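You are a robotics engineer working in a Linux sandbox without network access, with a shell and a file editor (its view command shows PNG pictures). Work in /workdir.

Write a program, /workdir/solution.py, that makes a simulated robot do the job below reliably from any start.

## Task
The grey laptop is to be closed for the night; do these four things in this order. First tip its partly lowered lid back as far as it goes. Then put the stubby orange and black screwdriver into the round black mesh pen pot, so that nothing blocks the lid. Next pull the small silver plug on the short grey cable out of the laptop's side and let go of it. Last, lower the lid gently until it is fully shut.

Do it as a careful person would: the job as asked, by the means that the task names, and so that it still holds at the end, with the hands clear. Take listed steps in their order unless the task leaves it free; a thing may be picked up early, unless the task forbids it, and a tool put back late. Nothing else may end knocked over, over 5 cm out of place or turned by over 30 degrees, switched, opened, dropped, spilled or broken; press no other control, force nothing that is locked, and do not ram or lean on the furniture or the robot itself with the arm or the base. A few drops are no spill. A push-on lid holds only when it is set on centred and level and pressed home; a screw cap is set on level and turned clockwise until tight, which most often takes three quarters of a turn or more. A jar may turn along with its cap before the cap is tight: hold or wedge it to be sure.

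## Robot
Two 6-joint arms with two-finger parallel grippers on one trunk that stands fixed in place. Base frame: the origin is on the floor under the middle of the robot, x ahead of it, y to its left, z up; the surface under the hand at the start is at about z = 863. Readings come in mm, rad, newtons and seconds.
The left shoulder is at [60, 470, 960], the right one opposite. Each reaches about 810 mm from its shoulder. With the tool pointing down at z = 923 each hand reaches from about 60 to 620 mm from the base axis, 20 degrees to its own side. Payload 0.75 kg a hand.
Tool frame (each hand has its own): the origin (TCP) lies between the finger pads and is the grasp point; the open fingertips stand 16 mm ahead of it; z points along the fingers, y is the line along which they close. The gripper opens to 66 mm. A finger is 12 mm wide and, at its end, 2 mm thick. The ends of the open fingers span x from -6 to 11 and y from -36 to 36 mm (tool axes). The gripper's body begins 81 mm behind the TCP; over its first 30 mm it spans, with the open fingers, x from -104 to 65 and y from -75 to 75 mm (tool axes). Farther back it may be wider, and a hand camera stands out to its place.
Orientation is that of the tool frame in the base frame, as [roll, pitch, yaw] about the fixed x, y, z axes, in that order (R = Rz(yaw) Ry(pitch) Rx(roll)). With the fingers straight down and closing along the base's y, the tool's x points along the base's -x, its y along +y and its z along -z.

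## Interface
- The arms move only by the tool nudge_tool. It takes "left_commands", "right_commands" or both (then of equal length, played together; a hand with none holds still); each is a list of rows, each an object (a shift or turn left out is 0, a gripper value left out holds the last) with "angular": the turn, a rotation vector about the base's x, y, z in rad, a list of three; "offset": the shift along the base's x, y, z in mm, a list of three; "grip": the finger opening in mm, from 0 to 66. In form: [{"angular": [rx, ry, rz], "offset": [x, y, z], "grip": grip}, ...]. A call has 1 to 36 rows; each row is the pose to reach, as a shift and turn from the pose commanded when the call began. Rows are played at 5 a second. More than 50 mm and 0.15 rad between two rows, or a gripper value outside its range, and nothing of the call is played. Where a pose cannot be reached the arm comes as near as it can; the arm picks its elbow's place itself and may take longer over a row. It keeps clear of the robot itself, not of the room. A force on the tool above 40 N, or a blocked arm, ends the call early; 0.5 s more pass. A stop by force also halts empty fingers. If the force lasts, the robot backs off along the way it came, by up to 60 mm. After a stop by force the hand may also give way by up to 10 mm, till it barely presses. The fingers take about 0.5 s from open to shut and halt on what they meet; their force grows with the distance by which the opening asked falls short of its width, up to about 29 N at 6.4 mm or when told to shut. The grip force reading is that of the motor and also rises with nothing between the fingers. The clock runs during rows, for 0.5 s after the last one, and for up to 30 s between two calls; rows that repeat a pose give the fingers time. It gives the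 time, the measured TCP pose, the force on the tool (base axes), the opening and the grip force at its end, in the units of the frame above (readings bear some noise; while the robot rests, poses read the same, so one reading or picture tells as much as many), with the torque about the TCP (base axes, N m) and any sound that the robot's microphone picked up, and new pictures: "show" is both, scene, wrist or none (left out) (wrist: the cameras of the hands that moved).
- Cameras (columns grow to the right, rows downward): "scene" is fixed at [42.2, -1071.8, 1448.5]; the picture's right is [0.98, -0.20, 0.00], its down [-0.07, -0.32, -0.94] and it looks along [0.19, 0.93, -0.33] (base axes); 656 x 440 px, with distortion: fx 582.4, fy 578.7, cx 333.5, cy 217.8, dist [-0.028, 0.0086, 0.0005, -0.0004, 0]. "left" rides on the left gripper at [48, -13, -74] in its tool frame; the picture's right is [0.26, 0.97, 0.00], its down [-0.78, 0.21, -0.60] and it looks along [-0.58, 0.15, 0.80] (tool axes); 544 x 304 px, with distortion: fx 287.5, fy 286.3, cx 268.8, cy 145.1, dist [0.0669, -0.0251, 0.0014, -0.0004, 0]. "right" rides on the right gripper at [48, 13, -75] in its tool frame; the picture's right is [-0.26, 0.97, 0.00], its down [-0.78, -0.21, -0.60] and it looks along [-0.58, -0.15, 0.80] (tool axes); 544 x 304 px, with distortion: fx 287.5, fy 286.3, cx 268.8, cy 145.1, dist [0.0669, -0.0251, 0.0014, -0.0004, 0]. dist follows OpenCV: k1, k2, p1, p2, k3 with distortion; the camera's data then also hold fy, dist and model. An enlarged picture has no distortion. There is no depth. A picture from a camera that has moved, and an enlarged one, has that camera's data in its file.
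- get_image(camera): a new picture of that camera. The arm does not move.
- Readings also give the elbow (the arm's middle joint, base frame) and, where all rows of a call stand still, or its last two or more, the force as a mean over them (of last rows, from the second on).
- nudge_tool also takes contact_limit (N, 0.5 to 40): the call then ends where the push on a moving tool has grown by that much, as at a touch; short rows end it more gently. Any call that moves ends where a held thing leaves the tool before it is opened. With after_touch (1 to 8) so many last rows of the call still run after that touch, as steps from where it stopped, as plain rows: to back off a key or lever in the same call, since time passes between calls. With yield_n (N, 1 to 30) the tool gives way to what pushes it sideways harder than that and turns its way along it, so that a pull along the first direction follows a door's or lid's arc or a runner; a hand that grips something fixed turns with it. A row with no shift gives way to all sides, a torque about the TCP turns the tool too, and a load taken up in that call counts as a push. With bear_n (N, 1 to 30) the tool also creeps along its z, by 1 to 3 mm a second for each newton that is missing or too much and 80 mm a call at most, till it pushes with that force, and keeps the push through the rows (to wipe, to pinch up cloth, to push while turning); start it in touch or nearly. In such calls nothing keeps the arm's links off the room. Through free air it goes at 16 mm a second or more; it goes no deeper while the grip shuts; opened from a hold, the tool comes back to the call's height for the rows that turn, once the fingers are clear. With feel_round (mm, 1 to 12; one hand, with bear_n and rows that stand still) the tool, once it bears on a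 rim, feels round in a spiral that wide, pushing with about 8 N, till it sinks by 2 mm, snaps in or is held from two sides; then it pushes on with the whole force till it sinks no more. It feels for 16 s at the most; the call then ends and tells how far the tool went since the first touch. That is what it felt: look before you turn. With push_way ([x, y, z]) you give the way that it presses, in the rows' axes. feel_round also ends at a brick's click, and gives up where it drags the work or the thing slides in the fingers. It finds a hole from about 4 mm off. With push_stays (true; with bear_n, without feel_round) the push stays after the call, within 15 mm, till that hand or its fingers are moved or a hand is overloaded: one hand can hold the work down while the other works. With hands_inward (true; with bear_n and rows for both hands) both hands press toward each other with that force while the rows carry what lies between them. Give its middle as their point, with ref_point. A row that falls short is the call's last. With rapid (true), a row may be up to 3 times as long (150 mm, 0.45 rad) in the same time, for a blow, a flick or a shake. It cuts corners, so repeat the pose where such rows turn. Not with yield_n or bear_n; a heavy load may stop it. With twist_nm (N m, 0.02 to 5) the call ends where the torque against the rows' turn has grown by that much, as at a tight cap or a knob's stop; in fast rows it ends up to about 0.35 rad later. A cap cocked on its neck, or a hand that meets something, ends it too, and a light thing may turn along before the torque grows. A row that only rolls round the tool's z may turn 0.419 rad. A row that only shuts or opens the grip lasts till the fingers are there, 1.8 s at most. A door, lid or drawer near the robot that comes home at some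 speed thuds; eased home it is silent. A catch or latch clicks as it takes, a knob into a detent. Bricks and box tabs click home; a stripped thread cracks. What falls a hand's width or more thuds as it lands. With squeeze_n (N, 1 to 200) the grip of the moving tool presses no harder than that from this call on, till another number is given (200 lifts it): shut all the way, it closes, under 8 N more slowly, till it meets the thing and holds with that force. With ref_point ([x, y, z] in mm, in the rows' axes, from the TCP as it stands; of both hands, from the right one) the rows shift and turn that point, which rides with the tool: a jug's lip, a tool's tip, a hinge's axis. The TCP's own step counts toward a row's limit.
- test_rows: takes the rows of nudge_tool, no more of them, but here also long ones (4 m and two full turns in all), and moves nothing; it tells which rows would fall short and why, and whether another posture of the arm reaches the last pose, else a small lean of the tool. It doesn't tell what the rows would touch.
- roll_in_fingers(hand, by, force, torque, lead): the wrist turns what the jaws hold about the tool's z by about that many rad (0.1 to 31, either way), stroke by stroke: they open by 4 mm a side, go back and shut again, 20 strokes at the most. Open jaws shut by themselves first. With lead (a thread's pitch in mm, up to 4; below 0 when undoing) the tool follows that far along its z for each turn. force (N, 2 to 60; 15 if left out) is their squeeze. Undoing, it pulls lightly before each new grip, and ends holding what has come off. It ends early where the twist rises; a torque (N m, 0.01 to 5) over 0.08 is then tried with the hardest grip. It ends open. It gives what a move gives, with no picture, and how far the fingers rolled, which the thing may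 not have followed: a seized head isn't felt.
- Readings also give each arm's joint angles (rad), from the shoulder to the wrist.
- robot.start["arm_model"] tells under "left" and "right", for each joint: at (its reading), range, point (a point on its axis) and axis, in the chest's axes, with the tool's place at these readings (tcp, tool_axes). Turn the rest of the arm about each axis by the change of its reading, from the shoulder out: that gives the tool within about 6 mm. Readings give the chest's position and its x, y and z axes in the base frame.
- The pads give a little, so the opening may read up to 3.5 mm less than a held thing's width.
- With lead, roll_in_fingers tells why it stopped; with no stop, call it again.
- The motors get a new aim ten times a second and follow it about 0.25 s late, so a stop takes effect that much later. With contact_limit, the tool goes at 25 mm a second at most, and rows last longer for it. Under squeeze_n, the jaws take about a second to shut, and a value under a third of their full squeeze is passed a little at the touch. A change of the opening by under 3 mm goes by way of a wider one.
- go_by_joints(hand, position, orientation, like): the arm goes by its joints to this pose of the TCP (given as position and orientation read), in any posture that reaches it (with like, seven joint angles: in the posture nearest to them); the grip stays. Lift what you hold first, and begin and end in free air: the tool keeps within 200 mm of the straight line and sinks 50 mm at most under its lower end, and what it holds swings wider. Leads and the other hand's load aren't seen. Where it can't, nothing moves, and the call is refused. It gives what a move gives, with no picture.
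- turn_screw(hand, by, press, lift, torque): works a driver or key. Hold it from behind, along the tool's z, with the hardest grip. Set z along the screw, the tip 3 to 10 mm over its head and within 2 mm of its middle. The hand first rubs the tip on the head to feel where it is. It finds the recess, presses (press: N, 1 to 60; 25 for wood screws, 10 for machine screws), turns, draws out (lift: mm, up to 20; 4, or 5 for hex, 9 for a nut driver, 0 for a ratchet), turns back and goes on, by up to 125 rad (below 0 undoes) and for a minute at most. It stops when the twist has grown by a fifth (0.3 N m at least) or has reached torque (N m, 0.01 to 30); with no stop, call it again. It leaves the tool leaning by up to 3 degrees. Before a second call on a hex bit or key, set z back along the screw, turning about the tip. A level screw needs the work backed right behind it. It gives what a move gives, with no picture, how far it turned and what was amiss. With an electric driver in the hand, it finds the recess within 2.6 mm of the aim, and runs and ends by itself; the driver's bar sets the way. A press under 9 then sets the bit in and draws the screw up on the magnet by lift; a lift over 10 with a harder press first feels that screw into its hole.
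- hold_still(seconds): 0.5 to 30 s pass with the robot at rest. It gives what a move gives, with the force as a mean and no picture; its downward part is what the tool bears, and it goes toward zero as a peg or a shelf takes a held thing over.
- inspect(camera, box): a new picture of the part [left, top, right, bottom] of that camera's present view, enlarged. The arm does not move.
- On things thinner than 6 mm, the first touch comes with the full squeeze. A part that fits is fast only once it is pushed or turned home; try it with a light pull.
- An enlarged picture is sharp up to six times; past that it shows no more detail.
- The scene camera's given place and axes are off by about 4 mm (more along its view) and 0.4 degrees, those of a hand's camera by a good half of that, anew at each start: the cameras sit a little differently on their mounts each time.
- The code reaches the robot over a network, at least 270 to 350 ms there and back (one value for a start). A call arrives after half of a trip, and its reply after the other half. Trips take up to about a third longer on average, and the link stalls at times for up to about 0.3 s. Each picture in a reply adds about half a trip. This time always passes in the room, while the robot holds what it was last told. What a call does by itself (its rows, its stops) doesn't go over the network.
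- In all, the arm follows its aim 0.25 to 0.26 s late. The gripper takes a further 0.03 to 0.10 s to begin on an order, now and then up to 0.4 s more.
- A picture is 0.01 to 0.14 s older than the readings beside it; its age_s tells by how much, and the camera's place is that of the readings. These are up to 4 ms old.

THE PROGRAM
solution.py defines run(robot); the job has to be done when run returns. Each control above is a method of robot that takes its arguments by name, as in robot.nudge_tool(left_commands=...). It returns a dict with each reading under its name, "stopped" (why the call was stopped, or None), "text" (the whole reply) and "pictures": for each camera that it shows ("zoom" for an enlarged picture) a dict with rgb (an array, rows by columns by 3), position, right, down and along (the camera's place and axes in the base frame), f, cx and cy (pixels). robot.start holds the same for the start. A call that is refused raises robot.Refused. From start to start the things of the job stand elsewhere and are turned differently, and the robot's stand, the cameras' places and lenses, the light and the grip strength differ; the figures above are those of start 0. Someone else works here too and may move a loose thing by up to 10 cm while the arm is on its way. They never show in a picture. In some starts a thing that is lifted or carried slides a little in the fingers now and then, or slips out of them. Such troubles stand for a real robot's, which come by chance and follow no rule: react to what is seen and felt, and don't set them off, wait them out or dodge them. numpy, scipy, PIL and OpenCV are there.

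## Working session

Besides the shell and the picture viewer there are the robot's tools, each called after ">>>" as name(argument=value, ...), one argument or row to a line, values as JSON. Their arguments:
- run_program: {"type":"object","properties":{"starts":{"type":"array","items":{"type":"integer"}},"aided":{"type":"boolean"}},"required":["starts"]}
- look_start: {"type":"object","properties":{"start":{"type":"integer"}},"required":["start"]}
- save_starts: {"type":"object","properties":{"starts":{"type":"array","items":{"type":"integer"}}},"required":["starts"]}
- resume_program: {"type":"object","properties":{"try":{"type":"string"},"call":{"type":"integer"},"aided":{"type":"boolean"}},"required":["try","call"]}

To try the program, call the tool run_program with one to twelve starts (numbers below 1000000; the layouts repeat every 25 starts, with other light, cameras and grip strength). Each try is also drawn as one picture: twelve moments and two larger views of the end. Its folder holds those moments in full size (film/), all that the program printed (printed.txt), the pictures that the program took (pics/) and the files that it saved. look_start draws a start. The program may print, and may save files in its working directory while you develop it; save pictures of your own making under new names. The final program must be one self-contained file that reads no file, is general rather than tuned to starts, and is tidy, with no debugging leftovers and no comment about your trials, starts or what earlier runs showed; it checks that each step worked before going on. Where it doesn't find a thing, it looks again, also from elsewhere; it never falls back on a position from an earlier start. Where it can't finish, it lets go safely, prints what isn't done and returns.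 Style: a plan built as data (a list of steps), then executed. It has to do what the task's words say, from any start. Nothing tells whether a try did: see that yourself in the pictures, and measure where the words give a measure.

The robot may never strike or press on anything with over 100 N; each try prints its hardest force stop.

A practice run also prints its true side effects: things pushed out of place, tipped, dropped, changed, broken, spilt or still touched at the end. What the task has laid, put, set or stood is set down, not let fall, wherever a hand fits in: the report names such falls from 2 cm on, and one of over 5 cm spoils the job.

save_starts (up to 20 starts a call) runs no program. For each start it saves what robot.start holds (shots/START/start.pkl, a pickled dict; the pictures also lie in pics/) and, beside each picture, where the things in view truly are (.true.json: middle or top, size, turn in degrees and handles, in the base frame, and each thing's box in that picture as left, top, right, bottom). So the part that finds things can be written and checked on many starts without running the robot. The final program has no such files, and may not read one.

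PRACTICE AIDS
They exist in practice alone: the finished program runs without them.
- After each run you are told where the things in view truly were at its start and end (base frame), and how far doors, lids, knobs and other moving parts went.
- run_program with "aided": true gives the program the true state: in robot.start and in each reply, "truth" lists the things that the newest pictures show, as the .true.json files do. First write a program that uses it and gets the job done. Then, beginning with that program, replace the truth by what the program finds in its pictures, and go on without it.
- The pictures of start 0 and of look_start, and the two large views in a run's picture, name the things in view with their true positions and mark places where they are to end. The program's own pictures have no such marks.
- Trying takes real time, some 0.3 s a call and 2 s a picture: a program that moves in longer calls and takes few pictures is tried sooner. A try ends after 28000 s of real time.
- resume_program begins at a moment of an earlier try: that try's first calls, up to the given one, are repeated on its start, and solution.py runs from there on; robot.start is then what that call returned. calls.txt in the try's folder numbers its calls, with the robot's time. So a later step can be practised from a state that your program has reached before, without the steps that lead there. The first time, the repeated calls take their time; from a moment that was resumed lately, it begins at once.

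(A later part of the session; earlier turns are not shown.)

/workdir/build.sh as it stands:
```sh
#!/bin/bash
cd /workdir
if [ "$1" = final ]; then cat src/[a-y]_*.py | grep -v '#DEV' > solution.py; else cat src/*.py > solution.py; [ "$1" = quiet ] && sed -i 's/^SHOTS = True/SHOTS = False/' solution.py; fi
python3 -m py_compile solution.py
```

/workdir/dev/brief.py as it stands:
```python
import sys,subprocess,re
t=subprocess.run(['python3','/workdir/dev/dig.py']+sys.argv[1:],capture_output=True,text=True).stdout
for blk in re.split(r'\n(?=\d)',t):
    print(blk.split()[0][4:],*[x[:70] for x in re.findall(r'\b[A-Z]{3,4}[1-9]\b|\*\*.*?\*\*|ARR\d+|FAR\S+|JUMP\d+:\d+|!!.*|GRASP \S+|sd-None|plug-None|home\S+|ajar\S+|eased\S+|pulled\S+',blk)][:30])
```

>>> run_program(
  starts=[314,305,317,113,16,24,21,323,324,325],
)

```text
start 314: the program ran to its end; ended at 275 s after 131 calls; force stops 1, the hardest at 40 N; side effects: none; picture: runs/027_start314/film.png
truly, at the start (base frame, mm): laptop lid middle [475.0, 103.0, 975.0], turned to 70.0 degrees (shut 0.0, open 130.0); stubby screwdriver middle [344.0, 91.0, 892.0], turned 71.0 degrees; pen pot top [325.0, -123.0, 867.0], turned -90.0 degrees; silver adapter plug middle [530.0, -53.0, 870.0], turned 23.0 degrees; ring mint middle [493.0, -404.0, 990.0], turned -90.0 degrees; cardboard shuttle plate middle [515.0, -435.0, 990.0], turned to -0.0 degrees (shut -60.0, open 110.0); cardboard mint feeder middle [528.0, -456.0, 985.0], turned -90.0 degrees; yellow sensor jumper wire middle [433.0, -320.0, 954.0]; brown servo wire middle [419.0, -506.0, 896.0]; red servo wire middle [419.0, -509.0, 896.0]; yellow servo wire middle [420.0, -512.0, 895.0]; orange sensor jumper wire middle [442.0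, -323.0, 947.0]; teal servo jumper wire middle [387.0, -401.0, 882.0]; orange link wire middle [356.0, -292.0, 924.0]; teal link wire middle [391.0, -331.0, 909.0]; blue servo jumper wire middle [381.0, -406.0, 878.0]
truly, at the end (base frame, mm): laptop lid middle [410.0, 75.0, 880.0], turned to -0.0 degrees (shut 0.0, open 130.0); stubby screwdriver middle [327.0, -117.0, 906.0], turned 96.0 degrees; pen pot top [325.0, -123.0, 867.0], turned -90.0 degrees; silver adapter plug middle [544.0, -77.0, 867.0], turned 21.0 degrees; orange link wire middle [356.0, -292.0, 924.0]; yellow sensor jumper wire middle [433.0, -320.0, 954.0]; purple link wire middle [343.0, -286.0, 922.0]; ring mint middle [493.0, -404.0, 990.0], turned -90.0 degrees; orange sensor jumper wire middle [442.0, -323.0, 947.0]; tall yellow link wire middle [372.0, -279.0, 924.0]; teal link wire middle [391.0, -331.0, 909.0]; long blue link wire middle [401.0, -285.0, 924.0]; black binding post nut middle [345.0, -368.0, 880.0], turned -90.0 degrees; violet sensor jumper wire middle [451.0, -315.0, 944.0]; rear white controller jumper wire middle [372.0, -242.0, 933.0]; cardboard shuttle plate middle [515.0, -435.0, 990.0], turned to -0.0 degrees (shut -60.0, open 110.0)
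truly, parts that move: laptop lid turns from 0 (shut) to 130 (open) degrees: 70 at the start, -0 to 130 on the way, -0 at the end; cardboard shuttle plate turns from -60 (shut) to 110 (open) degrees: -0 at the start, -0 to -0 on the way, -0 at the end; space key slides from 0 (shut) to 1 (open) mm: -0 at the start, -0 to -0 on the way, -0 at the end; menu key slides from 0 (shut) to 1 (open) mm: -0 at the start, -0 to -0 on the way, -0 at the end; v key slides from 0 (shut) to 1 (open) mm: -0 at the start, -0 to -0 on the way, -0 at the end; b key slides from 0 (shut) to 1 (open) mm: -0 at the start, -0 to -0 on the way, -0 at the end; c key slides from 0 (shut) to 1 (open) mm: -0 at the start, -0 to -0 on the way, -0 at the end; left alt key slides from 0 (shut) to 1 (open) mm: -0 at the start, -0 to -0 on the way, -0 at the end

start 305: the program ran to its end; ended at 243 s after 115 calls; force stops 0; side effects: none; picture: runs/027_start305/film.png
truly, at the start (base frame, mm): laptop lid middle [425.0, 53.0, 975.0], turned to 69.9 degrees (shut 0.0, open 130.0); stubby screwdriver middle [324.0, 64.0, 892.0], turned 131.0 degrees; pen pot top [275.0, -173.0, 867.0], turned -90.0 degrees; silver adapter plug middle [480.0, -103.0, 870.0], turned 23.0 degrees; pen pot middle [275.0, -173.0, 912.0], turned -90.0 degrees; brown header bridge wire middle [270.0, -237.0, 899.0]; rear white controller jumper wire middle [322.0, -292.0, 933.0]; grey ground jumper wire middle [337.0, -286.0, 931.0]; front white controller jumper wire middle [321.0, -296.0, 925.0]; red supply jumper wire middle [326.0, -300.0, 926.0]; front blue controller jumper wire middle [332.0, -301.0, 927.0]; orange hook clip jumper wire middle [272.0, -266.0, 899.0]; green controller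 jumper wire middle [345.0, -283.0, 919.0]; violet controller jumper wire middle [353.0, -274.0, 916.0]; orange signal jumper wire middle [338.0, -294.0, 922.0]; brown controller jumper wire middle [350.0, -285.0, 917.0]
truly, at the end (base frame, mm): laptop lid middle [360.0, 25.0, 880.0], turned to -0.0 degrees (shut 0.0, open 130.0); stubby screwdriver middle [273.0, -167.0, 906.0], turned 89.0 degrees; pen pot top [275.0, -173.0, 867.0], turned -90.0 degrees; silver adapter plug middle [493.0, -128.0, 867.0], turned 21.0 degrees; yellow sensor jumper wire middle [383.0, -370.0, 954.0]; orange link wire middle [306.0, -342.0, 924.0]; orange sensor jumper wire middle [392.0, -373.0, 947.0]; ring mint middle [443.0, -454.0, 990.0], turned -90.0 degrees; purple link wire middle [293.0, -336.0, 922.0]; tall yellow link wire middle [322.0, -329.0, 924.0]; violet sensor jumper wire middle [401.0, -365.0, 944.0]; rear white controller jumper wire middle [322.0, -292.0, 933.0]; long blue link wire middle [351.0, -335.0, 924.0]; grey sensor jumper wire middle [409.0, -368.0, 943.0]; red supply jumper wire middle [326.0, -300.0, 926.0]; front blue controller jumper wire middle [332.0, -301.0, 927.0]
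truly, parts that move: laptop lid turns from 0 (shut) to 130 (open) degrees: 69.9 at the start, -0 to 130 on the way, -0 at the end; space key slides from 0 (shut) to 1 (open) mm: 0.9 at the start, -0 to 1 on the way, -0 at the end; menu key slides from 0 (shut) to 1 (open) mm: -0 at the start, -0 to -0 on the way, -0 at the end; b key slides from 0 (shut) to 1 (open) mm: -0 at the start, -0 to -0 on the way, -0 at the end; c key slides from 0 (shut) to 1 (open) mm: -0 at the start, -0 to -0 on the way, -0 at the end; n key slides from 0 (shut) to 1 (open) mm: -0 at the start, -0 to -0 on the way, -0 at the end; left alt key slides from 0 (shut) to 1 (open) mm: -0 at the start, -0 to -0 on the way, -0 at the end; right alt key slides from 0 (shut) to 1 (open) mm: -0 at the start, -0 to -0 on the way, -0 at the end

start 317: the program ran to its end; ended at 295 s after 139 calls; force stops 0; side effects: none; picture: runs/027_start317/film.png
truly, at the start (base frame, mm): laptop lid middle [425.0, 53.0, 975.0], turned to 70.0 degrees (shut 0.0, open 130.0); stubby screwdriver middle [391.0, -44.0, 893.0], turned -167.0 degrees; pen pot top [275.0, -173.0, 867.0], turned -90.0 degrees; silver adapter plug middle [480.0, -103.0, 870.0], turned 23.0 degrees; pen pot middle [275.0, -173.0, 912.0], turned -90.0 degrees; rear white controller jumper wire middle [322.0, -292.0, 933.0]; grey ground jumper wire middle [337.0, -286.0, 931.0]; brown header bridge wire middle [270.0, -237.0, 899.0]; front white controller jumper wire middle [321.0, -296.0, 925.0]; red supply jumper wire middle [326.0, -300.0, 926.0]; front blue controller jumper wire middle [332.0, -301.0, 927.0]; orange hook clip jumper wire middle [272.0, -266.0, 899.0]; green controller jumper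 wire middle [344.0, -283.0, 919.0]; orange signal jumper wire middle [338.0, -294.0, 922.0]; violet controller jumper wire middle [353.0, -274.0, 916.0]; brown controller jumper wire middle [350.0, -285.0, 917.0]
truly, at the end (base frame, mm): laptop lid middle [360.0, 25.0, 880.0], turned to -0.0 degrees (shut 0.0, open 130.0); stubby screwdriver middle [271.0, -168.0, 906.0], turned 106.0 degrees; pen pot top [275.0, -173.0, 867.0], turned -90.0 degrees; silver adapter plug middle [490.0, -129.0, 867.0], turned 23.0 degrees; yellow sensor jumper wire middle [383.0, -370.0, 954.0]; orange link wire middle [305.0, -342.0, 924.0]; orange sensor jumper wire middle [392.0, -373.0, 947.0]; purple link wire middle [293.0, -336.0, 922.0]; ring mint middle [443.0, -455.0, 990.0], turned -90.0 degrees; tall yellow link wire middle [322.0, -329.0, 924.0]; violet sensor jumper wire middle [401.0, -365.0, 944.0]; rear white controller jumper wire middle [322.0, -292.0, 933.0]; long blue link wire middle [351.0, -335.0, 924.0]; grey sensor jumper wire middle [409.0, -368.0, 943.0]; red supply jumper wire middle [326.0, -300.0, 926.0]; front blue controller jumper wire middle [332.0, -301.0, 927.0]
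truly, parts that move: laptop lid turns from 0 (shut) to 130 (open) degrees: 70 at the start, -0 to 130 on the way, -0 at the end; space key slides from 0 (shut) to 1 (open) mm: -0 at the start, -0 to -0 on the way, -0 at the end; menu key slides from 0 (shut) to 1 (open) mm: -0 at the start, -0 to -0 on the way, -0 at the end; v key slides from 0 (shut) to 1 (open) mm: -0 at the start, -0 to -0 on the way, -0 at the end; b key slides from 0 (shut) to 1 (open) mm: -0 at the start, -0 to -0 on the way, -0 at the end; c key slides from 0 (shut) to 1 (open) mm: -0 at the start, -0 to -0 on the way, -0 at the end; n key slides from 0 (shut) to 1 (open) mm: -0 at the start, -0 to -0 on the way, -0 at the end; left alt key slides from 0 (shut) to 1 (open) mm: -0 at the start, -0 to -0 on the way, -0 at the end

start 113: the program ran to its end; ended at 294 s after 140 calls; force stops 0; side effects: none; picture: runs/027_start113/film.png
truly, at the start (base frame, mm): laptop lid middle [425.0, 53.0, 975.0], turned to 70.0 degrees (shut 0.0, open 130.0); stubby screwdriver middle [377.0, -37.0, 893.0], turned 161.0 degrees; pen pot top [275.0, -173.0, 867.0], turned -90.0 degrees; ring mint middle [443.0, -454.0, 990.0], turned -90.0 degrees; cardboard shuttle plate middle [465.0, -485.0, 990.0], turned to -0.0 degrees (shut -60.0, open 110.0); yellow sensor jumper wire middle [383.0, -370.0, 954.0]; cardboard mint feeder middle [478.0, -506.0, 985.0], turned -90.0 degrees; orange sensor jumper wire middle [392.0, -373.0, 947.0]; violet sensor jumper wire middle [401.0, -365.0, 944.0]; grey sensor jumper wire middle [409.0, -368.0, 943.0]; orange link wire middle [306.0, -342.0, 924.0]; teal link wire middle [341.0, -381.0, 909.0]; purple link wire middle [293.0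, -336.0, 922.0]; tall yellow link wire middle [322.0, -329.0, 924.0]; long blue link wire middle [351.0, -335.0, 924.0]; teal servo jumper wire middle [337.0, -451.0, 882.0]
truly, at the end (base frame, mm): laptop lid middle [360.0, 25.0, 880.0], turned to -0.0 degrees (shut 0.0, open 130.0); stubby screwdriver middle [276.0, -167.0, 906.0], turned 78.0 degrees; pen pot top [275.0, -173.0, 867.0], turned -90.0 degrees; yellow sensor jumper wire middle [383.0, -370.0, 954.0]; orange link wire middle [306.0, -342.0, 924.0]; orange sensor jumper wire middle [392.0, -373.0, 947.0]; ring mint middle [443.0, -454.0, 990.0], turned -90.0 degrees; purple link wire middle [293.0, -336.0, 922.0]; tall yellow link wire middle [322.0, -329.0, 924.0]; violet sensor jumper wire middle [401.0, -365.0, 944.0]; rear white controller jumper wire middle [322.0, -292.0, 933.0]; long blue link wire middle [351.0, -335.0, 924.0]; grey sensor jumper wire middle [409.0, -368.0, 943.0]; red supply jumper wire middle [326.0, -300.0, 926.0]; front blue controller jumper wire middle [332.0, -301.0, 927.0]; front white controller jumper wire middle [321.0, -296.0, 925.0]
truly, parts that move: laptop lid turns from 0 (shut) to 130 (open) degrees: 70 at the start, -0 to 130 on the way, -0 at the end; cardboard shuttle plate turns from -60 (shut) to 110 (open) degrees: -0 at the start, -0 to -0 on the way, -0 at the end; space key slides from 0 (shut) to 1 (open) mm: -0 at the start, -0 to -0 on the way, -0 at the end; menu key slides from 0 (shut) to 1 (open) mm: -0 at the start, -0 to -0 on the way, -0 at the end; v key slides from 0 (shut) to 1 (open) mm: -0 at the start, -0 to -0 on the way, -0 at the end; b key slides from 0 (shut) to 1 (open) mm: -0 at the start, -0 to -0 on the way, -0 at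 the end; c key slides from 0 (shut) to 1 (open) mm: -0 at the start, -0 to -0 on the way, -0 at the end; n key slides from 0 (shut) to 1 (open) mm: -0 at the start, -0 to -0 on the way, -0 at the end

start 16: the program ran to its end; ended at 296 s after 141 calls; force stops 0; side effects: none; picture: runs/027_start16/film.png
truly, at the start (base frame, mm): laptop lid middle [475.0, 53.0, 975.0], turned to 70.0 degrees (shut 0.0, open 130.0); stubby screwdriver middle [379.0, 8.0, 892.0], turned -83.0 degrees; pen pot top [325.0, -173.0, 867.0], turned -90.0 degrees; silver adapter plug middle [530.0, -103.0, 870.0], turned 23.0 degrees; pen pot middle [325.0, -173.0, 912.0], turned -90.0 degrees; brown header bridge wire middle [320.0, -237.0, 899.0]; rear white controller jumper wire middle [372.0, -292.0, 933.0]; orange hook clip jumper wire middle [322.0, -266.0, 899.0]; grey ground jumper wire middle [387.0, -286.0, 931.0]; front white controller jumper wire middle [371.0, -296.0, 925.0]; red supply jumper wire middle [376.0, -300.0, 926.0]; front blue controller jumper wire middle [382.0, -301.0, 927.0]; brown header bridge's front pin middle [310.0, -268.0, 888.0], turned -63.0 degrees; red hook clip middle [301.0, -231.0, 874.0], turned -97.0 degrees; orange signal jumper wire middle [388.0, -294.0, 922.0]; green controller jumper wire middle [394.0, -283.0, 919.0]
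truly, at the end (base frame, mm): laptop lid middle [410.0, 25.0, 880.0], turned to -0.0 degrees (shut 0.0, open 130.0); stubby screwdriver middle [328.0, -168.0, 906.0], turned 51.0 degrees; pen pot top [325.0, -173.0, 867.0], turned -90.0 degrees; silver adapter plug middle [542.0, -127.0, 867.0], turned 22.0 degrees; orange link wire middle [355.0, -342.0, 924.0]; purple link wire middle [343.0, -336.0, 922.0]; yellow sensor jumper wire middle [433.0, -370.0, 954.0]; tall yellow link wire middle [372.0, -329.0, 924.0]; rear white controller jumper wire middle [372.0, -292.0, 933.0]; orange sensor jumper wire middle [442.0, -373.0, 947.0]; red supply jumper wire middle [376.0, -300.0, 926.0]; front white controller jumper wire middle [371.0, -296.0, 925.0]; front blue controller jumper wire middle [382.0, -301.0, 927.0]; long blue link wire middle [401.0, -335.0, 924.0]; teal controller jumper wire middle [373.0, -306.0, 920.0]; teal link wire middle [391.0, -381.0, 909.0]
truly, parts that move: laptop lid turns from 0 (shut) to 130 (open) degrees: 70 at the start, -0 to 130 on the way, -0 at the end; space key slides from 0 (shut) to 1 (open) mm: -0 at the start, -0 to -0 on the way, -0 at the end; menu key slides from 0 (shut) to 1 (open) mm: -0 at the start, -0 to -0 on the way, -0 at the end; v key slides from 0 (shut) to 1 (open) mm: -0 at the start, -0 to -0 on the way, -0 at the end; b key slides from 0 (shut) to 1 (open) mm: -0 at the start, -0 to -0 on the way, -0 at the end; c key slides from 0 (shut) to 1 (open) mm: -0 at the start, -0 to -0 on the way, -0 at the end; n key slides from 0 (shut) to 1 (open) mm: -0 at the start, -0 to -0 on the way, -0 at the end; left alt key slides from 0 (shut) to 1 (open) mm: -0 at the start, -0 to -0 on the way, -0 at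 the end

start 24: the program ran to its end; ended at 282 s after 134 calls; force stops 0; side effects: none; picture: runs/027_start24/film.png
truly, at the start (base frame, mm): laptop lid middle [425.0, 53.0, 975.0], turned to 70.0 degrees (shut 0.0, open 130.0); stubby screwdriver middle [352.0, -91.0, 892.0], turned -92.0 degrees; pen pot top [275.0, -173.0, 867.0], turned -90.0 degrees; silver adapter plug middle [480.0, -103.0, 870.0], turned 23.0 degrees; ring mint middle [443.0, -454.0, 990.0], turned -90.0 degrees; cardboard shuttle plate middle [465.0, -485.0, 990.0], turned to -0.0 degrees (shut -60.0, open 110.0); cardboard mint feeder middle [478.0, -506.0, 985.0], turned -90.0 degrees; yellow sensor jumper wire middle [383.0, -370.0, 954.0]; orange sensor jumper wire middle [392.0, -373.0, 947.0]; violet sensor jumper wire middle [401.0, -365.0, 944.0]; grey sensor jumper wire middle [409.0, -368.0, 943.0]; orange link wire middle [306.0, -342.0, 924.0]; teal link wire middle [341.0, -381.0, 909.0]; purple link wire middle [293.0, -336.0, 922.0]; tall yellow link wire middle [322.0, -329.0, 924.0]; long blue link wire middle [351.0, -335.0, 924.0]
truly, at the end (base frame, mm): laptop lid middle [360.0, 25.0, 880.0], turned to -0.0 degrees (shut 0.0, open 130.0); stubby screwdriver middle [281.0, -174.0, 906.0], turned 4.0 degrees; pen pot top [275.0, -173.0, 867.0], turned -90.0 degrees; silver adapter plug middle [493.0, -129.0, 867.0], turned 21.0 degrees; yellow sensor jumper wire middle [383.0, -370.0, 954.0]; ring mint middle [443.0, -454.0, 990.0], turned -90.0 degrees; orange sensor jumper wire middle [392.0, -373.0, 947.0]; orange link wire middle [306.0, -342.0, 924.0]; purple link wire middle [293.0, -336.0, 922.0]; tall yellow link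 wire middle [322.0, -329.0, 924.0]; violet sensor jumper wire middle [401.0, -365.0, 944.0]; rear white controller jumper wire middle [322.0, -292.0, 933.0]; grey sensor jumper wire middle [409.0, -368.0, 943.0]; long blue link wire middle [351.0, -335.0, 924.0]; teal link wire middle [341.0, -381.0, 909.0]; front blue controller jumper wire middle [332.0, -301.0, 927.0]
truly, parts that move: laptop lid turns from 0 (shut) to 130 (open) degrees: 70 at the start, -0 to 130 on the way, -0 at the end; cardboard shuttle plate turns from -60 (shut) to 110 (open) degrees: -0 at the start, -0 to -0 on the way, -0 at the end; space key slides from 0 (shut) to 1 (open) mm: -0 at the start, -0 to -0 on the way, -0 at the end; menu key slides from 0 (shut) to 1 (open) mm: -0 at the start, -0 to -0 on the way, -0 at the end; b key slides from 0 (shut) to 1 (open) mm: -0 at the start, -0 to -0 on the way, -0 at the end; v key slides from 0 (shut) to 1 (open) mm: -0 at the start, -0 to -0 on the way, -0 at the end; n key slides from 0 (shut) to 1 (open) mm: -0 at the start, -0 to -0 on the way, -0 at the end; c key slides from 0 (shut) to 1 (open) mm: -0 at the start, -0 to -0 on the way, -0 at the end

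start 21: the program ran to its end; ended at 291 s after 137 calls; force stops 0; side effects: none; picture: runs/027_start21/film.png
truly, at the start (base frame, mm): laptop lid middle [475.0, 3.0, 975.0], turned to 70.0 degrees (shut 0.0, open 130.0); stubby screwdriver middle [411.0, -121.0, 892.0], turned -141.0 degrees; pen pot top [325.0, -223.0, 867.0], turned -90.0 degrees; silver adapter plug middle [530.0, -153.0, 870.0], turned 23.0 degrees; pen pot middle [325.0, -223.0, 912.0], turned -90.0 degrees; rear white controller jumper wire middle [372.0, -342.0, 933.0]; grey ground jumper wire middle [387.0, -336.0, 931.0]; brown header bridge wire middle [320.0, -287.0, 899.0]; front white controller jumper wire middle [371.0, -346.0, 925.0]; red supply jumper wire middle [376.0, -350.0, 926.0]; front blue controller jumper wire middle [382.0, -351.0, 927.0]; orange hook clip jumper wire middle [322.0, -316.0, 899.0]; orange signal jumper wire middle [388.0, -344.0, 922.0]; green controller jumper wire middle [395.0, -333.0, 919.0]; violet controller jumper wire middle [403.0, -324.0, 916.0]; teal controller jumper wire middle [373.0, -356.0, 920.0]
truly, at the end (base frame, mm): laptop lid middle [410.0, -25.0, 880.0], turned to -0.0 degrees (shut 0.0, open 130.0); stubby screwdriver middle [330.0, -219.0, 906.0], turned 50.0 degrees; pen pot top [325.0, -223.0, 867.0], turned -90.0 degrees; silver adapter plug middle [542.0, -177.0, 867.0], turned 22.0 degrees; purple link wire middle [343.0, -386.0, 922.0]; orange link wire middle [356.0, -392.0, 924.0]; rear white controller jumper wire middle [372.0, -342.0, 933.0]; tall yellow link wire middle [372.0, -379.0, 924.0]; yellow sensor jumper wire middle [433.0, -420.0, 954.0]; red supply jumper wire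 middle [376.0, -350.0, 926.0]; front white controller jumper wire middle [371.0, -346.0, 925.0]; front blue controller jumper wire middle [382.0, -351.0, 927.0]; grey ground jumper wire middle [387.0, -336.0, 931.0]; teal controller jumper wire middle [373.0, -356.0, 920.0]; long blue link wire middle [401.0, -385.0, 924.0]; lilac link wire middle [378.0, -361.0, 916.0]
truly, parts that move: laptop lid turns from 0 (shut) to 130 (open) degrees: 70 at the start, -0 to 130 on the way, -0 at the end; menu key slides from 0 (shut) to 1 (open) mm: -0 at the start, -0 to -0 on the way, -0 at the end; space key slides from 0 (shut) to 1 (open) mm: -0 at the start, -0 to -0 on the way, -0 at the end; left alt key slides from 0 (shut) to 1 (open) mm: -0 at the start, -0 to -0 on the way, -0 at the end; c key slides from 0 (shut) to 1 (open) mm: -0 at the start, -0 to -0 on the way, -0 at the end; x key slides from 0 (shut) to 1 (open) mm: -0 at the start, -0 to -0 on the way, -0 at the end; v key slides from 0 (shut) to 1 (open) mm: -0 at the start, -0 to -0 on the way, -0 at the end; left ctrl key slides from 0 (shut) to 1 (open) mm: -0 at the start, -0 to -0 on the way, -0 at the end

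start 323: the program ran to its end; ended at 232 s after 110 calls; force stops 0; side effects: none; picture: runs/027_start323/film.png
truly, at the start (base frame, mm): laptop lid middle [475.0, 53.0, 975.0], turned to 70.0 degrees (shut 0.0, open 130.0); stubby screwdriver middle [419.0, -50.0, 892.0], turned -8.0 degrees; pen pot top [325.0, -173.0, 867.0], turned -90.0 degrees; ring mint middle [493.0, -454.0, 990.0], turned -90.0 degrees; yellow sensor jumper wire middle [433.0, -370.0, 954.0]; orange link wire middle [356.0, -342.0, 924.0]; orange sensor jumper wire middle [442.0, -373.0, 947.0]; cardboard shuttle plate middle [515.0, -485.0, 990.0], turned to -0.0 degrees (shut -60.0, open 110.0); purple link wire middle [343.0, -336.0, 922.0]; cardboard mint feeder middle [528.0, -506.0, 985.0], turned -90.0 degrees; teal link wire middle [391.0, -381.0, 909.0]; tall yellow link wire middle [372.0, -329.0, 924.0]; violet sensor jumper wire middle [451.0, -365.0, 944.0]; grey sensor jumper wire middle [459.0, -368.0, 943.0]; black binding post nut middle [345.0, -418.0, 880.0], turned -90.0 degrees; long blue link wire middle [401.0, -335.0, 924.0]
truly, at the end (base frame, mm): laptop lid middle [410.0, 25.0, 880.0], turned to -0.0 degrees (shut 0.0, open 130.0); stubby screwdriver middle [331.0, -173.0, 906.0], turned 4.0 degrees; pen pot top [325.0, -173.0, 867.0], turned -90.0 degrees; silver adapter plug middle [542.0, -128.0, 867.0], turned 22.0 degrees; orange link wire middle [356.0, -342.0, 924.0]; purple link wire middle [343.0, -336.0, 922.0]; yellow sensor jumper wire middle [433.0, -370.0, 954.0]; tall yellow link wire middle [372.0, -329.0, 924.0]; rear white controller jumper wire middle [372.0, -292.0, 933.0]; orange sensor jumper wire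 middle [442.0, -373.0, 947.0]; red supply jumper wire middle [376.0, -300.0, 926.0]; front white controller jumper wire middle [371.0, -296.0, 925.0]; front blue controller jumper wire middle [382.0, -301.0, 927.0]; long blue link wire middle [401.0, -335.0, 924.0]; teal controller jumper wire middle [373.0, -306.0, 920.0]; teal link wire middle [391.0, -381.0, 909.0]
truly, parts that move: laptop lid turns from 0 (shut) to 130 (open) degrees: 70 at the start, -0 to 130 on the way, -0 at the end; cardboard shuttle plate turns from -60 (shut) to 110 (open) degrees: -0 at the start, -0 to -0 on the way, -0 at the end; space key slides from 0 (shut) to 1 (open) mm: -0 at the start, -0 to -0 on the way, -0 at the end; menu key slides from 0 (shut) to 1 (open) mm: -0 at the start, -0 to -0 on the way, -0 at the end; v key slides from 0 (shut) to 1 (open) mm: -0 at the start, -0 to -0 on the way, -0 at the end; b key slides from 0 (shut) to 1 (open) mm: -0 at the start, -0 to -0 on the way, -0 at the end; c key slides from 0 (shut) to 1 (open) mm: -0 at the start, -0 to -0 on the way, -0 at the end; n key slides from 0 (shut) to 1 (open) mm: -0 at the start, -0 to -0 on the way, -0 at the end

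start 324: the program ran to its end; ended at 325 s after 149 calls; force stops 0; side effects: none; picture: runs/027_start324/film.png
truly, at the start (base frame, mm): laptop lid middle [425.0, 53.0, 975.0], turned to 70.0 degrees (shut 0.0, open 130.0); stubby screwdriver middle [352.0, -91.0, 892.0], turned -92.0 degrees; pen pot top [275.0, -173.0, 867.0], turned -90.0 degrees; silver adapter plug middle [480.0, -103.0, 870.0], turned 23.0 degrees; pen pot middle [275.0, -173.0, 912.0], turned -90.0 degrees; rear white controller jumper wire middle [322.0, -292.0, 933.0]; brown header bridge wire middle [270.0, -237.0, 899.0]; grey ground jumper wire middle [337.0, -286.0, 931.0]; front white controller jumper wire middle [321.0, -296.0, 925.0]; red supply jumper wire middle [326.0, -300.0, 926.0]; front blue controller jumper wire middle [332.0, -301.0, 927.0]; orange hook clip jumper wire middle [272.0, -266.0, 899.0]; green controller jumper wire middle [344.0, -283.0, 919.0]; violet controller jumper wire middle [353.0, -274.0, 916.0]; orange signal jumper wire middle [338.0, -294.0, 922.0]; brown controller jumper wire middle [350.0, -285.0, 917.0]
truly, at the end (base frame, mm): laptop lid middle [360.0, 25.0, 880.0], turned to -0.0 degrees (shut 0.0, open 130.0); stubby screwdriver middle [279.0, -169.0, 906.0], turned 51.0 degrees; pen pot top [275.0, -173.0, 867.0], turned -90.0 degrees; silver adapter plug middle [491.0, -127.0, 867.0], turned 23.0 degrees; yellow sensor jumper wire middle [383.0, -370.0, 954.0]; ring mint middle [443.0, -455.0, 990.0], turned -90.0 degrees; orange sensor jumper wire middle [392.0, -373.0, 947.0]; orange link wire middle [305.0, -342.0, 924.0]; purple link wire middle [293.0, -336.0, 922.0]; tall yellow link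 wire middle [322.0, -329.0, 924.0]; violet sensor jumper wire middle [401.0, -365.0, 944.0]; rear white controller jumper wire middle [322.0, -292.0, 933.0]; long blue link wire middle [351.0, -335.0, 924.0]; grey sensor jumper wire middle [409.0, -368.0, 943.0]; red supply jumper wire middle [326.0, -300.0, 926.0]; front blue controller jumper wire middle [332.0, -301.0, 927.0]
truly, parts that move: laptop lid turns from 0 (shut) to 130 (open) degrees: 70 at the start, -0 to 130 on the way, -0 at the end; space key slides from 0 (shut) to 1 (open) mm: -0 at the start, -0 to 0.3 on the way, -0 at the end; menu key slides from 0 (shut) to 1 (open) mm: -0 at the start, -0 to -0 on the way, -0 at the end; b key slides from 0 (shut) to 1 (open) mm: -0 at the start, -0 to -0 on the way, -0 at the end; v key slides from 0 (shut) to 1 (open) mm: -0 at the start, -0 to -0 on the way, -0 at the end; n key slides from 0 (shut) to 1 (open) mm: -0 at the start, -0 to 0.1 on the way, -0 at the end; c key slides from 0 (shut) to 1 (open) mm: -0 at the start, -0 to -0 on the way, -0 at the end; right alt key slides from 0 (shut) to 1 (open) mm: -0 at the start, -0 to -0 on the way, -0 at the end

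start 325: the program ran to its end; ended at 297 s after 139 calls; force stops 0; side effects: none; picture: runs/027_start325/film.png
truly, at the start (base frame, mm): laptop lid middle [425.0, 53.0, 975.0], turned to 70.0 degrees (shut 0.0, open 130.0); stubby screwdriver middle [310.0, 4.0, 892.0], turned -136.0 degrees; pen pot top [275.0, -173.0, 867.0], turned -90.0 degrees; silver adapter plug middle [480.0, -103.0, 870.0], turned 23.0 degrees; pen pot middle [275.0, -173.0, 912.0], turned -90.0 degrees; rear white controller jumper wire middle [322.0, -292.0, 933.0]; grey ground jumper wire middle [337.0, -286.0, 931.0]; brown header bridge wire middle [270.0, -237.0, 899.0]; front white controller jumper wire middle [321.0, -296.0, 925.0]; front blue controller jumper wire middle [332.0, -301.0, 927.0]; red supply jumper wire middle [326.0, -300.0, 926.0]; green controller jumper wire middle [344.0, -283.0, 919.0]; violet controller jumper wire middle [353.0, -274.0, 916.0]; orange signal jumper wire middle [338.0, -294.0, 922.0]; orange hook clip jumper wire middle [272.0, -266.0, 899.0]; brown controller jumper wire middle [350.0, -285.0, 917.0]
truly, at the end (base frame, mm): laptop lid middle [360.0, 25.0, 880.0], turned to -0.0 degrees (shut 0.0, open 130.0); stubby screwdriver middle [279.0, -169.0, 906.0], turned 55.0 degrees; pen pot top [275.0, -173.0, 867.0], turned -90.0 degrees; silver adapter plug middle [492.0, -128.0, 867.0], turned 22.0 degrees; yellow sensor jumper wire middle [383.0, -370.0, 954.0]; ring mint middle [443.0, -455.0, 990.0], turned -90.0 degrees; orange sensor jumper wire middle [392.0, -373.0, 947.0]; orange link wire middle [305.0, -342.0, 924.0]; purple link wire middle [293.0, -336.0, 922.0]; tall yellow link wire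 middle [322.0, -329.0, 924.0]; violet sensor jumper wire middle [401.0, -365.0, 944.0]; grey sensor jumper wire middle [409.0, -368.0, 943.0]; rear white controller jumper wire middle [322.0, -292.0, 933.0]; long blue link wire middle [351.0, -335.0, 924.0]; teal link wire middle [341.0, -381.0, 909.0]; front blue controller jumper wire middle [332.0, -301.0, 927.0]
truly, parts that move: laptop lid turns from 0 (shut) to 130 (open) degrees: 70 at the start, -0 to 130 on the way, -0 at the end; space key slides from 0 (shut) to 1 (open) mm: -0 at the start, -0 to -0 on the way, -0 at the end; menu key slides from 0 (shut) to 1 (open) mm: -0 at the start, -0 to -0 on the way, -0 at the end; v key slides from 0 (shut) to 1 (open) mm: -0 at the start, -0 to -0 on the way, -0 at the end; b key slides from 0 (shut) to 1 (open) mm: -0 at the start, -0 to -0 on the way, -0 at the end; c key slides from 0 (shut) to 1 (open) mm: -0 at the start, -0 to -0 on the way, -0 at the end; n key slides from 0 (shut) to 1 (open) mm: -0 at the start, -0 to -0 on the way, -0 at the end; right alt key slides from 0 (shut) to 1 (open) mm: -0 at the start, -0 to -0 on the way, -0 at the end
```

```bash
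cd /workdir && python3 dev/brief.py 027; grep -h "^leads" runs/027*/dbg.txt; grep "ODD" runs/027*/dbg.txt | grep -v "'heard: pop'\]" | cut -c1-260; grep -h "arrival" runs/027*/dbg.txt | awk '{print $2}' | sort -n | awk '{a[NR]=$1}END{print NR,a[int(NR/2)],a[int(NR*.9)],a[int(NR*.99)],a[NR]}'; grep -h "^at pick" runs/027*/dbg.txt | tr '\n' ' '
```

```text
start113 FARlT[9,22,2,71,0.996,0.1] FARrT[11,14,1,129,0.891,0.14] GRASP r0>y15,59° GRASP r38 pulled[1.2,-28.9,2.8,9.8] ajar[2.2] eased[-0.1] home[-0.2]
start16 FARlT[6,5,13,71,0.972,0.1] FARrT[2,10,4,127,0.884,0.14] GRASP l0>y85,59° GRASP r38 pulled[-0.6,-29.4,0.7,10.1] ajar[2.1] eased[-0.2] home[-0.0]
start21 FARlT[11,17,-4,70,0.984,0.11] FARrT[4,-1,1,127,0.893,0.15] GRASP r0f>y85,59° GRASP r38 pulled[0.2,-28.0,2.5,9.9] ajar[1.9] eased[-0.1] home[-0.1]
start24 FARlT[7,13,6,71,0.996,0.11] FARrT[-15,8,3,127,0.897,0.13] GRASP r0>y15,59° **#63 ['heard: click, click', 'stopped in row 15 (right hand): the hel GRASP r38 pulled[0.3,-29.1,0.3,9.9] ajar[2.4] eased[-0.3] home[-0.2]
start305 FARlT[-2,11,7,71,0.984,0.11] FARrT[-13,14,2,127,0.914,0.14] GRASP r38 **#63 ['heard: click']** pulled[0.7,-28.3,-0.2,10.1] ajar[2.3] eased[-0.0] home[0.0]
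start314 FARlT[8,7,8,72,0.996,0.1] FARrT[-9,17,7,126,0.903,0.14] GRASP r38 **#89 ['heard: pop', 'stopped in row 4 (right hand): the force on the  pulled[-0.4,-3.4,0.2,9.9] PULL1 pulled[1.6,-27.2,0.1,9.6] ajar[2.0] eased[-0.1] home[-0.0]
start317 FARlT[4,17,-2,70,0.993,0.1] FARrT[-3,9,5,127,0.904,0.18] GRASP r-12>y15,119° GRASP r38 pulled[-2.5,-27.8,-0.8,9.9] ajar[1.3] eased[-0.1] home[-0.2]
start323 FARlT[12,18,-5,70,0.978,0.1] FARrT[5,14,4,127,0.891,0.14] GRASP r38 pulled[-0.0,-30.0,-1.7,9.9] ajar[2.0] eased[-0.3] home[-0.3]
start324 FARlT[9,13,7,71,0.996,0.11] FARrT[-11,6,3,127,0.89,0.12] GRASP r0>y50,99° **#54 ['heard: click, click, click']** sd-None GRASP l0>y85,59° GRASP r38 pulled[-1.2,-27.0,-0.3,9.7] ajar[2.4] eased[-0.1] home[-0.5]
start325 FARlT[9,-1,5,71,0.996,0.11] FARrT[14,-12,2,129,0.898,0.14] GRASP l0>y85,59° GRASP r38 pulled[-0.8,-28.3,-0.6,9.9] ajar[3.0] eased[-0.2] home[-0.1]
leads [[0, -7, 5, 2, 4, 2], [0, 3, -4, 0, 2, 2]] [[-2, 0, 0, 0, 0, 0], [0, 0, 1, 5, 0, 0]]
leads [[0, -9, 5, 2, 3, 1], [0, 0, 0, 4, -2, 1]] [[-1, 1, 4, 2, 1, -3], [1, 0, -3, 7, -3, 1]]
leads [[2, -3, 2, -2, 4, 6], [1, 0, -3, 2, 1, 5]] [[1, -1, 0, 0, -2, 1], [0, 0, 2, 2, 0, 0]]
leads [[0, -3, 2, -5, 7, -3], [-2, 1, -5, 3, -1, 0]] [[0, -1, 0, 0, 1, 0], [0, 0, -1, 2, 0, 0]]
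leads [[-1, -6, 10, 3, 0, 2], [2, -4, 4, 3, -7, 1]] [[-1, -1, 3, 0, 0, 0], [0, 0, 0, 1, 0, 2]]
leads [[0, -6, 12, 2, -6, -1], [0, -3, 3, 5, -9, -5]] [[0, 0, 3, 0, -1, 0], [0, -2, 0, 3, 0, -3]]
leads [[-1, -7, 4, 2, -3, 3], [0, -1, 6, 5, -2, 1]] [[0, -3, 0, 0, -3, -1], [0, 0, 5, 3, 0, 0]]
leads [[0, -4, 5, 0, -5, 2], [1, 0, 5, 3, -5, 1]] [[-1, 0, 0, 0, -2, 1], [0, 0, 2, 3, 0, 0]]
leads [[-1, 0, 1, 1, 1, -1], [1, -1, 2, 6, 0, 1]] [[0, -1, 0, 2, 0, 5], [0, -2, 1, 2, 0, 0]]
leads [[0, 1, 5, 1, 3, 2], [2, 1, -3, 3, -2, 2]] [[-1, 0, 4, 2, 2, -1], [0, -4, -4, 5, 0, -3]]
runs/027_start24/dbg.txt:   #63 138.2 r 28 [-157.8  -30.    71.9] w 0.0 F [-0.5, 0.6, 0.8] ODD ['heard: click, click', 'stopped in row 15 (right hand): the held thing left the tool; the commanded pose is now the measured one']
runs/027_start305/dbg.txt:   #63 132.0 r 3 [-110.4   13.6   40.1] w 35.6 F [3.8, 6.8, -7.3] ODD ['heard: click']
runs/027_start314/dbg.txt:   #89 179.2 r 12 [ -46.2 -170.2   20.6] w 9.9 F [-16.4, -11.0, -0.5] ODD ['heard: pop', 'stopped in row 4 (right hand): the force on the tool passed its limit at 40 N (the readings are from after the stop); the commanded pose is now 
runs/027_start324/dbg.txt:   #54 120.0 r 1 [-143.1  -76.8  101.7] w 49.0 F [5.1, 7.1, 2.4] ODD ['heard: click, click, click']
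386 2.797 5.031 7.672 7.971
at pick [-1.1   0.75 -0.77] at pick [ 0.52  1.3  -0.48] at pick [0.88 0.1  0.43] at pick [ 0.32 -1.1   0.61] at pick [ 0.09 -0.7  -0.34] at pick [-0.74 -0.28 -0.86] at pick [0.42 0.67 0.54] at pick [ 0.98 -0.68  1.26] at pick [ 0.32  0.34 -0.6 ] at pick [-0.54  1.16  0.72] at pick [1.49 0.22 1.27] at pick [ 0.37 -0.2   1.62] at pick [-0.06 -0.21  0.1 ] at pick [-0.53  0.04  0.89] at pick [ 0.48 -0.48 -0.18] at pick [ 0.59 -0.23  1.04] at pick [-0.67 -0.21  0.11] 
```

```bash
cd /workdir && sed -n 58,68p runs/027_start24/calls.txt | cut -c1-250; ./build.sh final; wc solution.py; awk 'length>110{print FNR": "length}' solution.py | tr '\n' ' '; which pyflakes flake8 pylint ruff black 2>/dev/null; python3 -m pyflakes solution.py
```

```text
58 128.1 s nudge_tool
59 129.8 s nudge_tool
60 131.3 s nudge_tool
61 132.7 s nudge_tool
62 134.4 s nudge_tool
63 138.2 s nudge_tool
64 139.2 s go_by_joints
65 140.7 s nudge_tool
66 142.9 s nudge_tool
67 144.3 s nudge_tool
68 147.6 s nudge_tool
 1388  7844 64032 solution.py
98: 111 244: 114 382: 111 398: 126 407: 116 538: 114 547: 111 684: 114 707: 118 715: 115 728: 118 732: 115 736: 113 775: 112 796: 119 813: 114 831: 115 832: 116 843: 112 844: 114 911: 117 1004: 122 1042: 121 1075: 116 1142: 130 1167: 114 1170: 115 
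python3.13: No module named pyflakes
```

View /workdir/runs/027_start324/film.png

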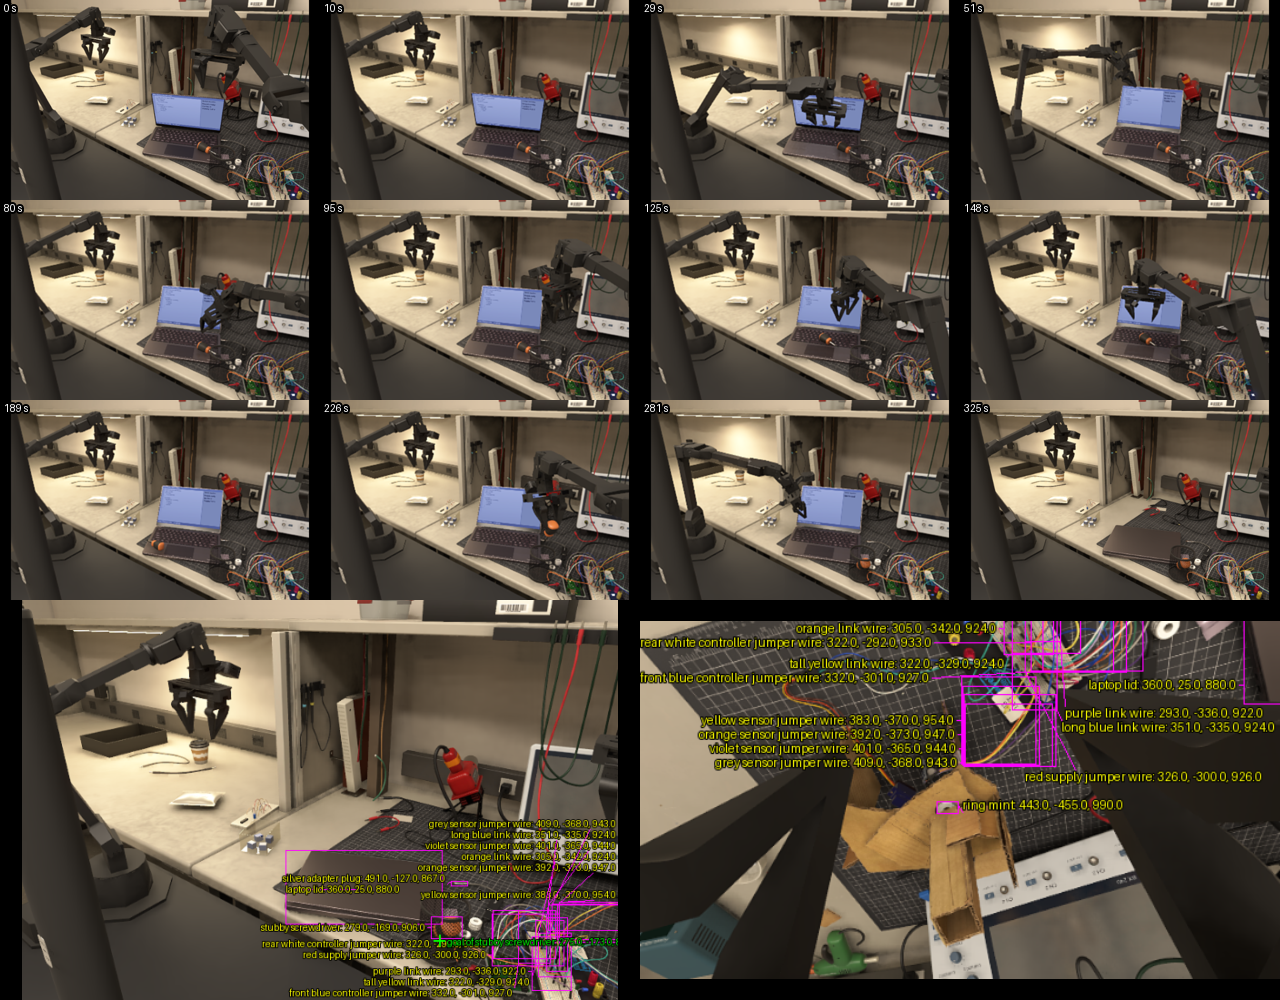

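```bash
cd /workdir && cp -r src /tmp/src_before && awk 'length>108{print FNR": "$0}' solution.py
```

```text
98:     return [Pose(start.p + (end.p - start.p) * share, Rotation.from_rotvec(turn * share).as_matrix() @ start.R)
244:     _, patches = cv2.connectedComponents(cv2.morphologyEx(page.astype(np.uint8), cv2.MORPH_OPEN, np.ones((5, 5))))
382:     mask = (red > 36) & (1.42 * green + 2 < red + gloss) & (red < 3.2 * green) & (red + 2 * gloss > 2.1 * blue)
398:     outward = (np.cos(spokes)[:, None] * across[:, None] + np.sin(spokes)[:, None] * np.cross(axes, across)[:, None])[:, None]
405:     area = np.maximum(facing, 0) * (view.focal[0] / depth) ** 2 / np.maximum(-sight @ view.pose.R[:, 2], 0.3)
407:     behind = (np.linalg.norm(np.cross(holds - points, sight), axis=-1) < HOLD_RADIUS) & ((sight * axes).sum(-1) < 0)
538:     grey, seen, places = view.from_above(np.log(view.rgb.mean(2, dtype=np.float32) + 10), xs, ys, SOCKET[2] + 1.5)
547:         score = cv2.filter2D(grey, -1, body / body.sum() - border / border.sum()) * seen * (ys < SOCKET[1] - 5)
684:             self.leads[self.rising, range(6)] += 0.6 * np.clip(self.joints_for(pose) - self.joints, -0.008, 0.008)
707:             on_hand.cover(np.vstack([finger, finger[0] - 45 * X + side * 25 * Y])[:, None] + grid(*[(-0.7, 0.7)] * 3))
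715:         self.mount = fit_mount([self.robot.start["pictures"][self.side]] + [shot[0] for shot in shots], self.mount)
728:             return np.vstack([beyond_page(p, rays @ R.T, v[9]) for (p, R), rays in cameras]) * views[0].focal[0] + 0.5
732:             return np.r_[0.5 * np.sign(off) * np.sqrt(np.log1p(off ** 2)), (v[:9] - self.error) / self.ROUGH_DOUBT]
736:             v = least_squares(misfit, v, x_scale=np.r_[self.FIRST_DOUBT, 0.05], args=(tolerance,), max_nfev=40).x
775:                 fit = least_squares(misfit, error, x_scale=self.DRIFT, args=(gaps < gate * blur, KEYS[nearest]),
796:         _, self.error, self.spread, self.fixed_at = max(outcomes, key=lambda outcome: outcome[0], default=(0, *before))
813: FINGERS = {opening: np.vstack([finger_outline(side, opening, length) for side, length in grid((1, -1), (30, 65))])
831:         load = [] if arm.load is None else [arm.load.hold + length * arm.load.axis for length in (35, HOLD_TO_TIP)]
832:         points = pose.p + np.vstack([HAND_BODY, FINGERS[HANDLE_GAP if working or load else OPEN], *load]) @ pose.R.T
843:         off_lid = np.linalg.norm(points - on_lid(self.lid, radius, np.clip(y, -HALF_WIDTH, HALF_WIDTH)), axis=1)
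844:         room = np.minimum(off_bench, np.minimum(off_pot, off_lid - LID_THICKNESS) - (LADEN_MARGIN if load else 0))
911:                 shots += self.snapshots(arm, [([-130, arm.sign * y, DECK_Z], 400, 38 * DEG, arm.sign * azimuth * DEG)
918:                     for x, nearer, lean, azimuth in ((-95, 0, 42, 20), (-80, 20, 52, 55), (-40, 0, 50, 5))]))
1004:     above, *push, eased, away = lid_sweep(arm, PUSHER, [(before, 250), *arc, (end - 6 * DEG, 192), (end - 25 * DEG, 215)])
1042:     angles = np.r_[np.arange(bench.lid + 11 * DEG, 10 * DEG, -4 * DEG), 9 * DEG, 2.5 * DEG + LID_THICKNESS / HOOK_RADIUS]
1075:         views = bench.survey(arm, [(place, 290, 20 * DEG, arm.bearing(place) + swing * DEG) for swing in (-25, 25)])
1142:         way = [holding(upended, Screwdriver(bench.pot - back * level(azimuth) + (POT_HEIGHT + height) * Z, azimuth), rolled=False)
1167:     grasps = [Grasp(arm, tilt * DEG, flip) for tilt, flip in grid(sorted(range(-60, 61, 12), key=abs), (0, np.pi))
1170:     goals = np.array([all(grasp_for_pot(bench, rest._replace(azimuth=rest.azimuth + off)) for off in (-0.15, 0.15))
```

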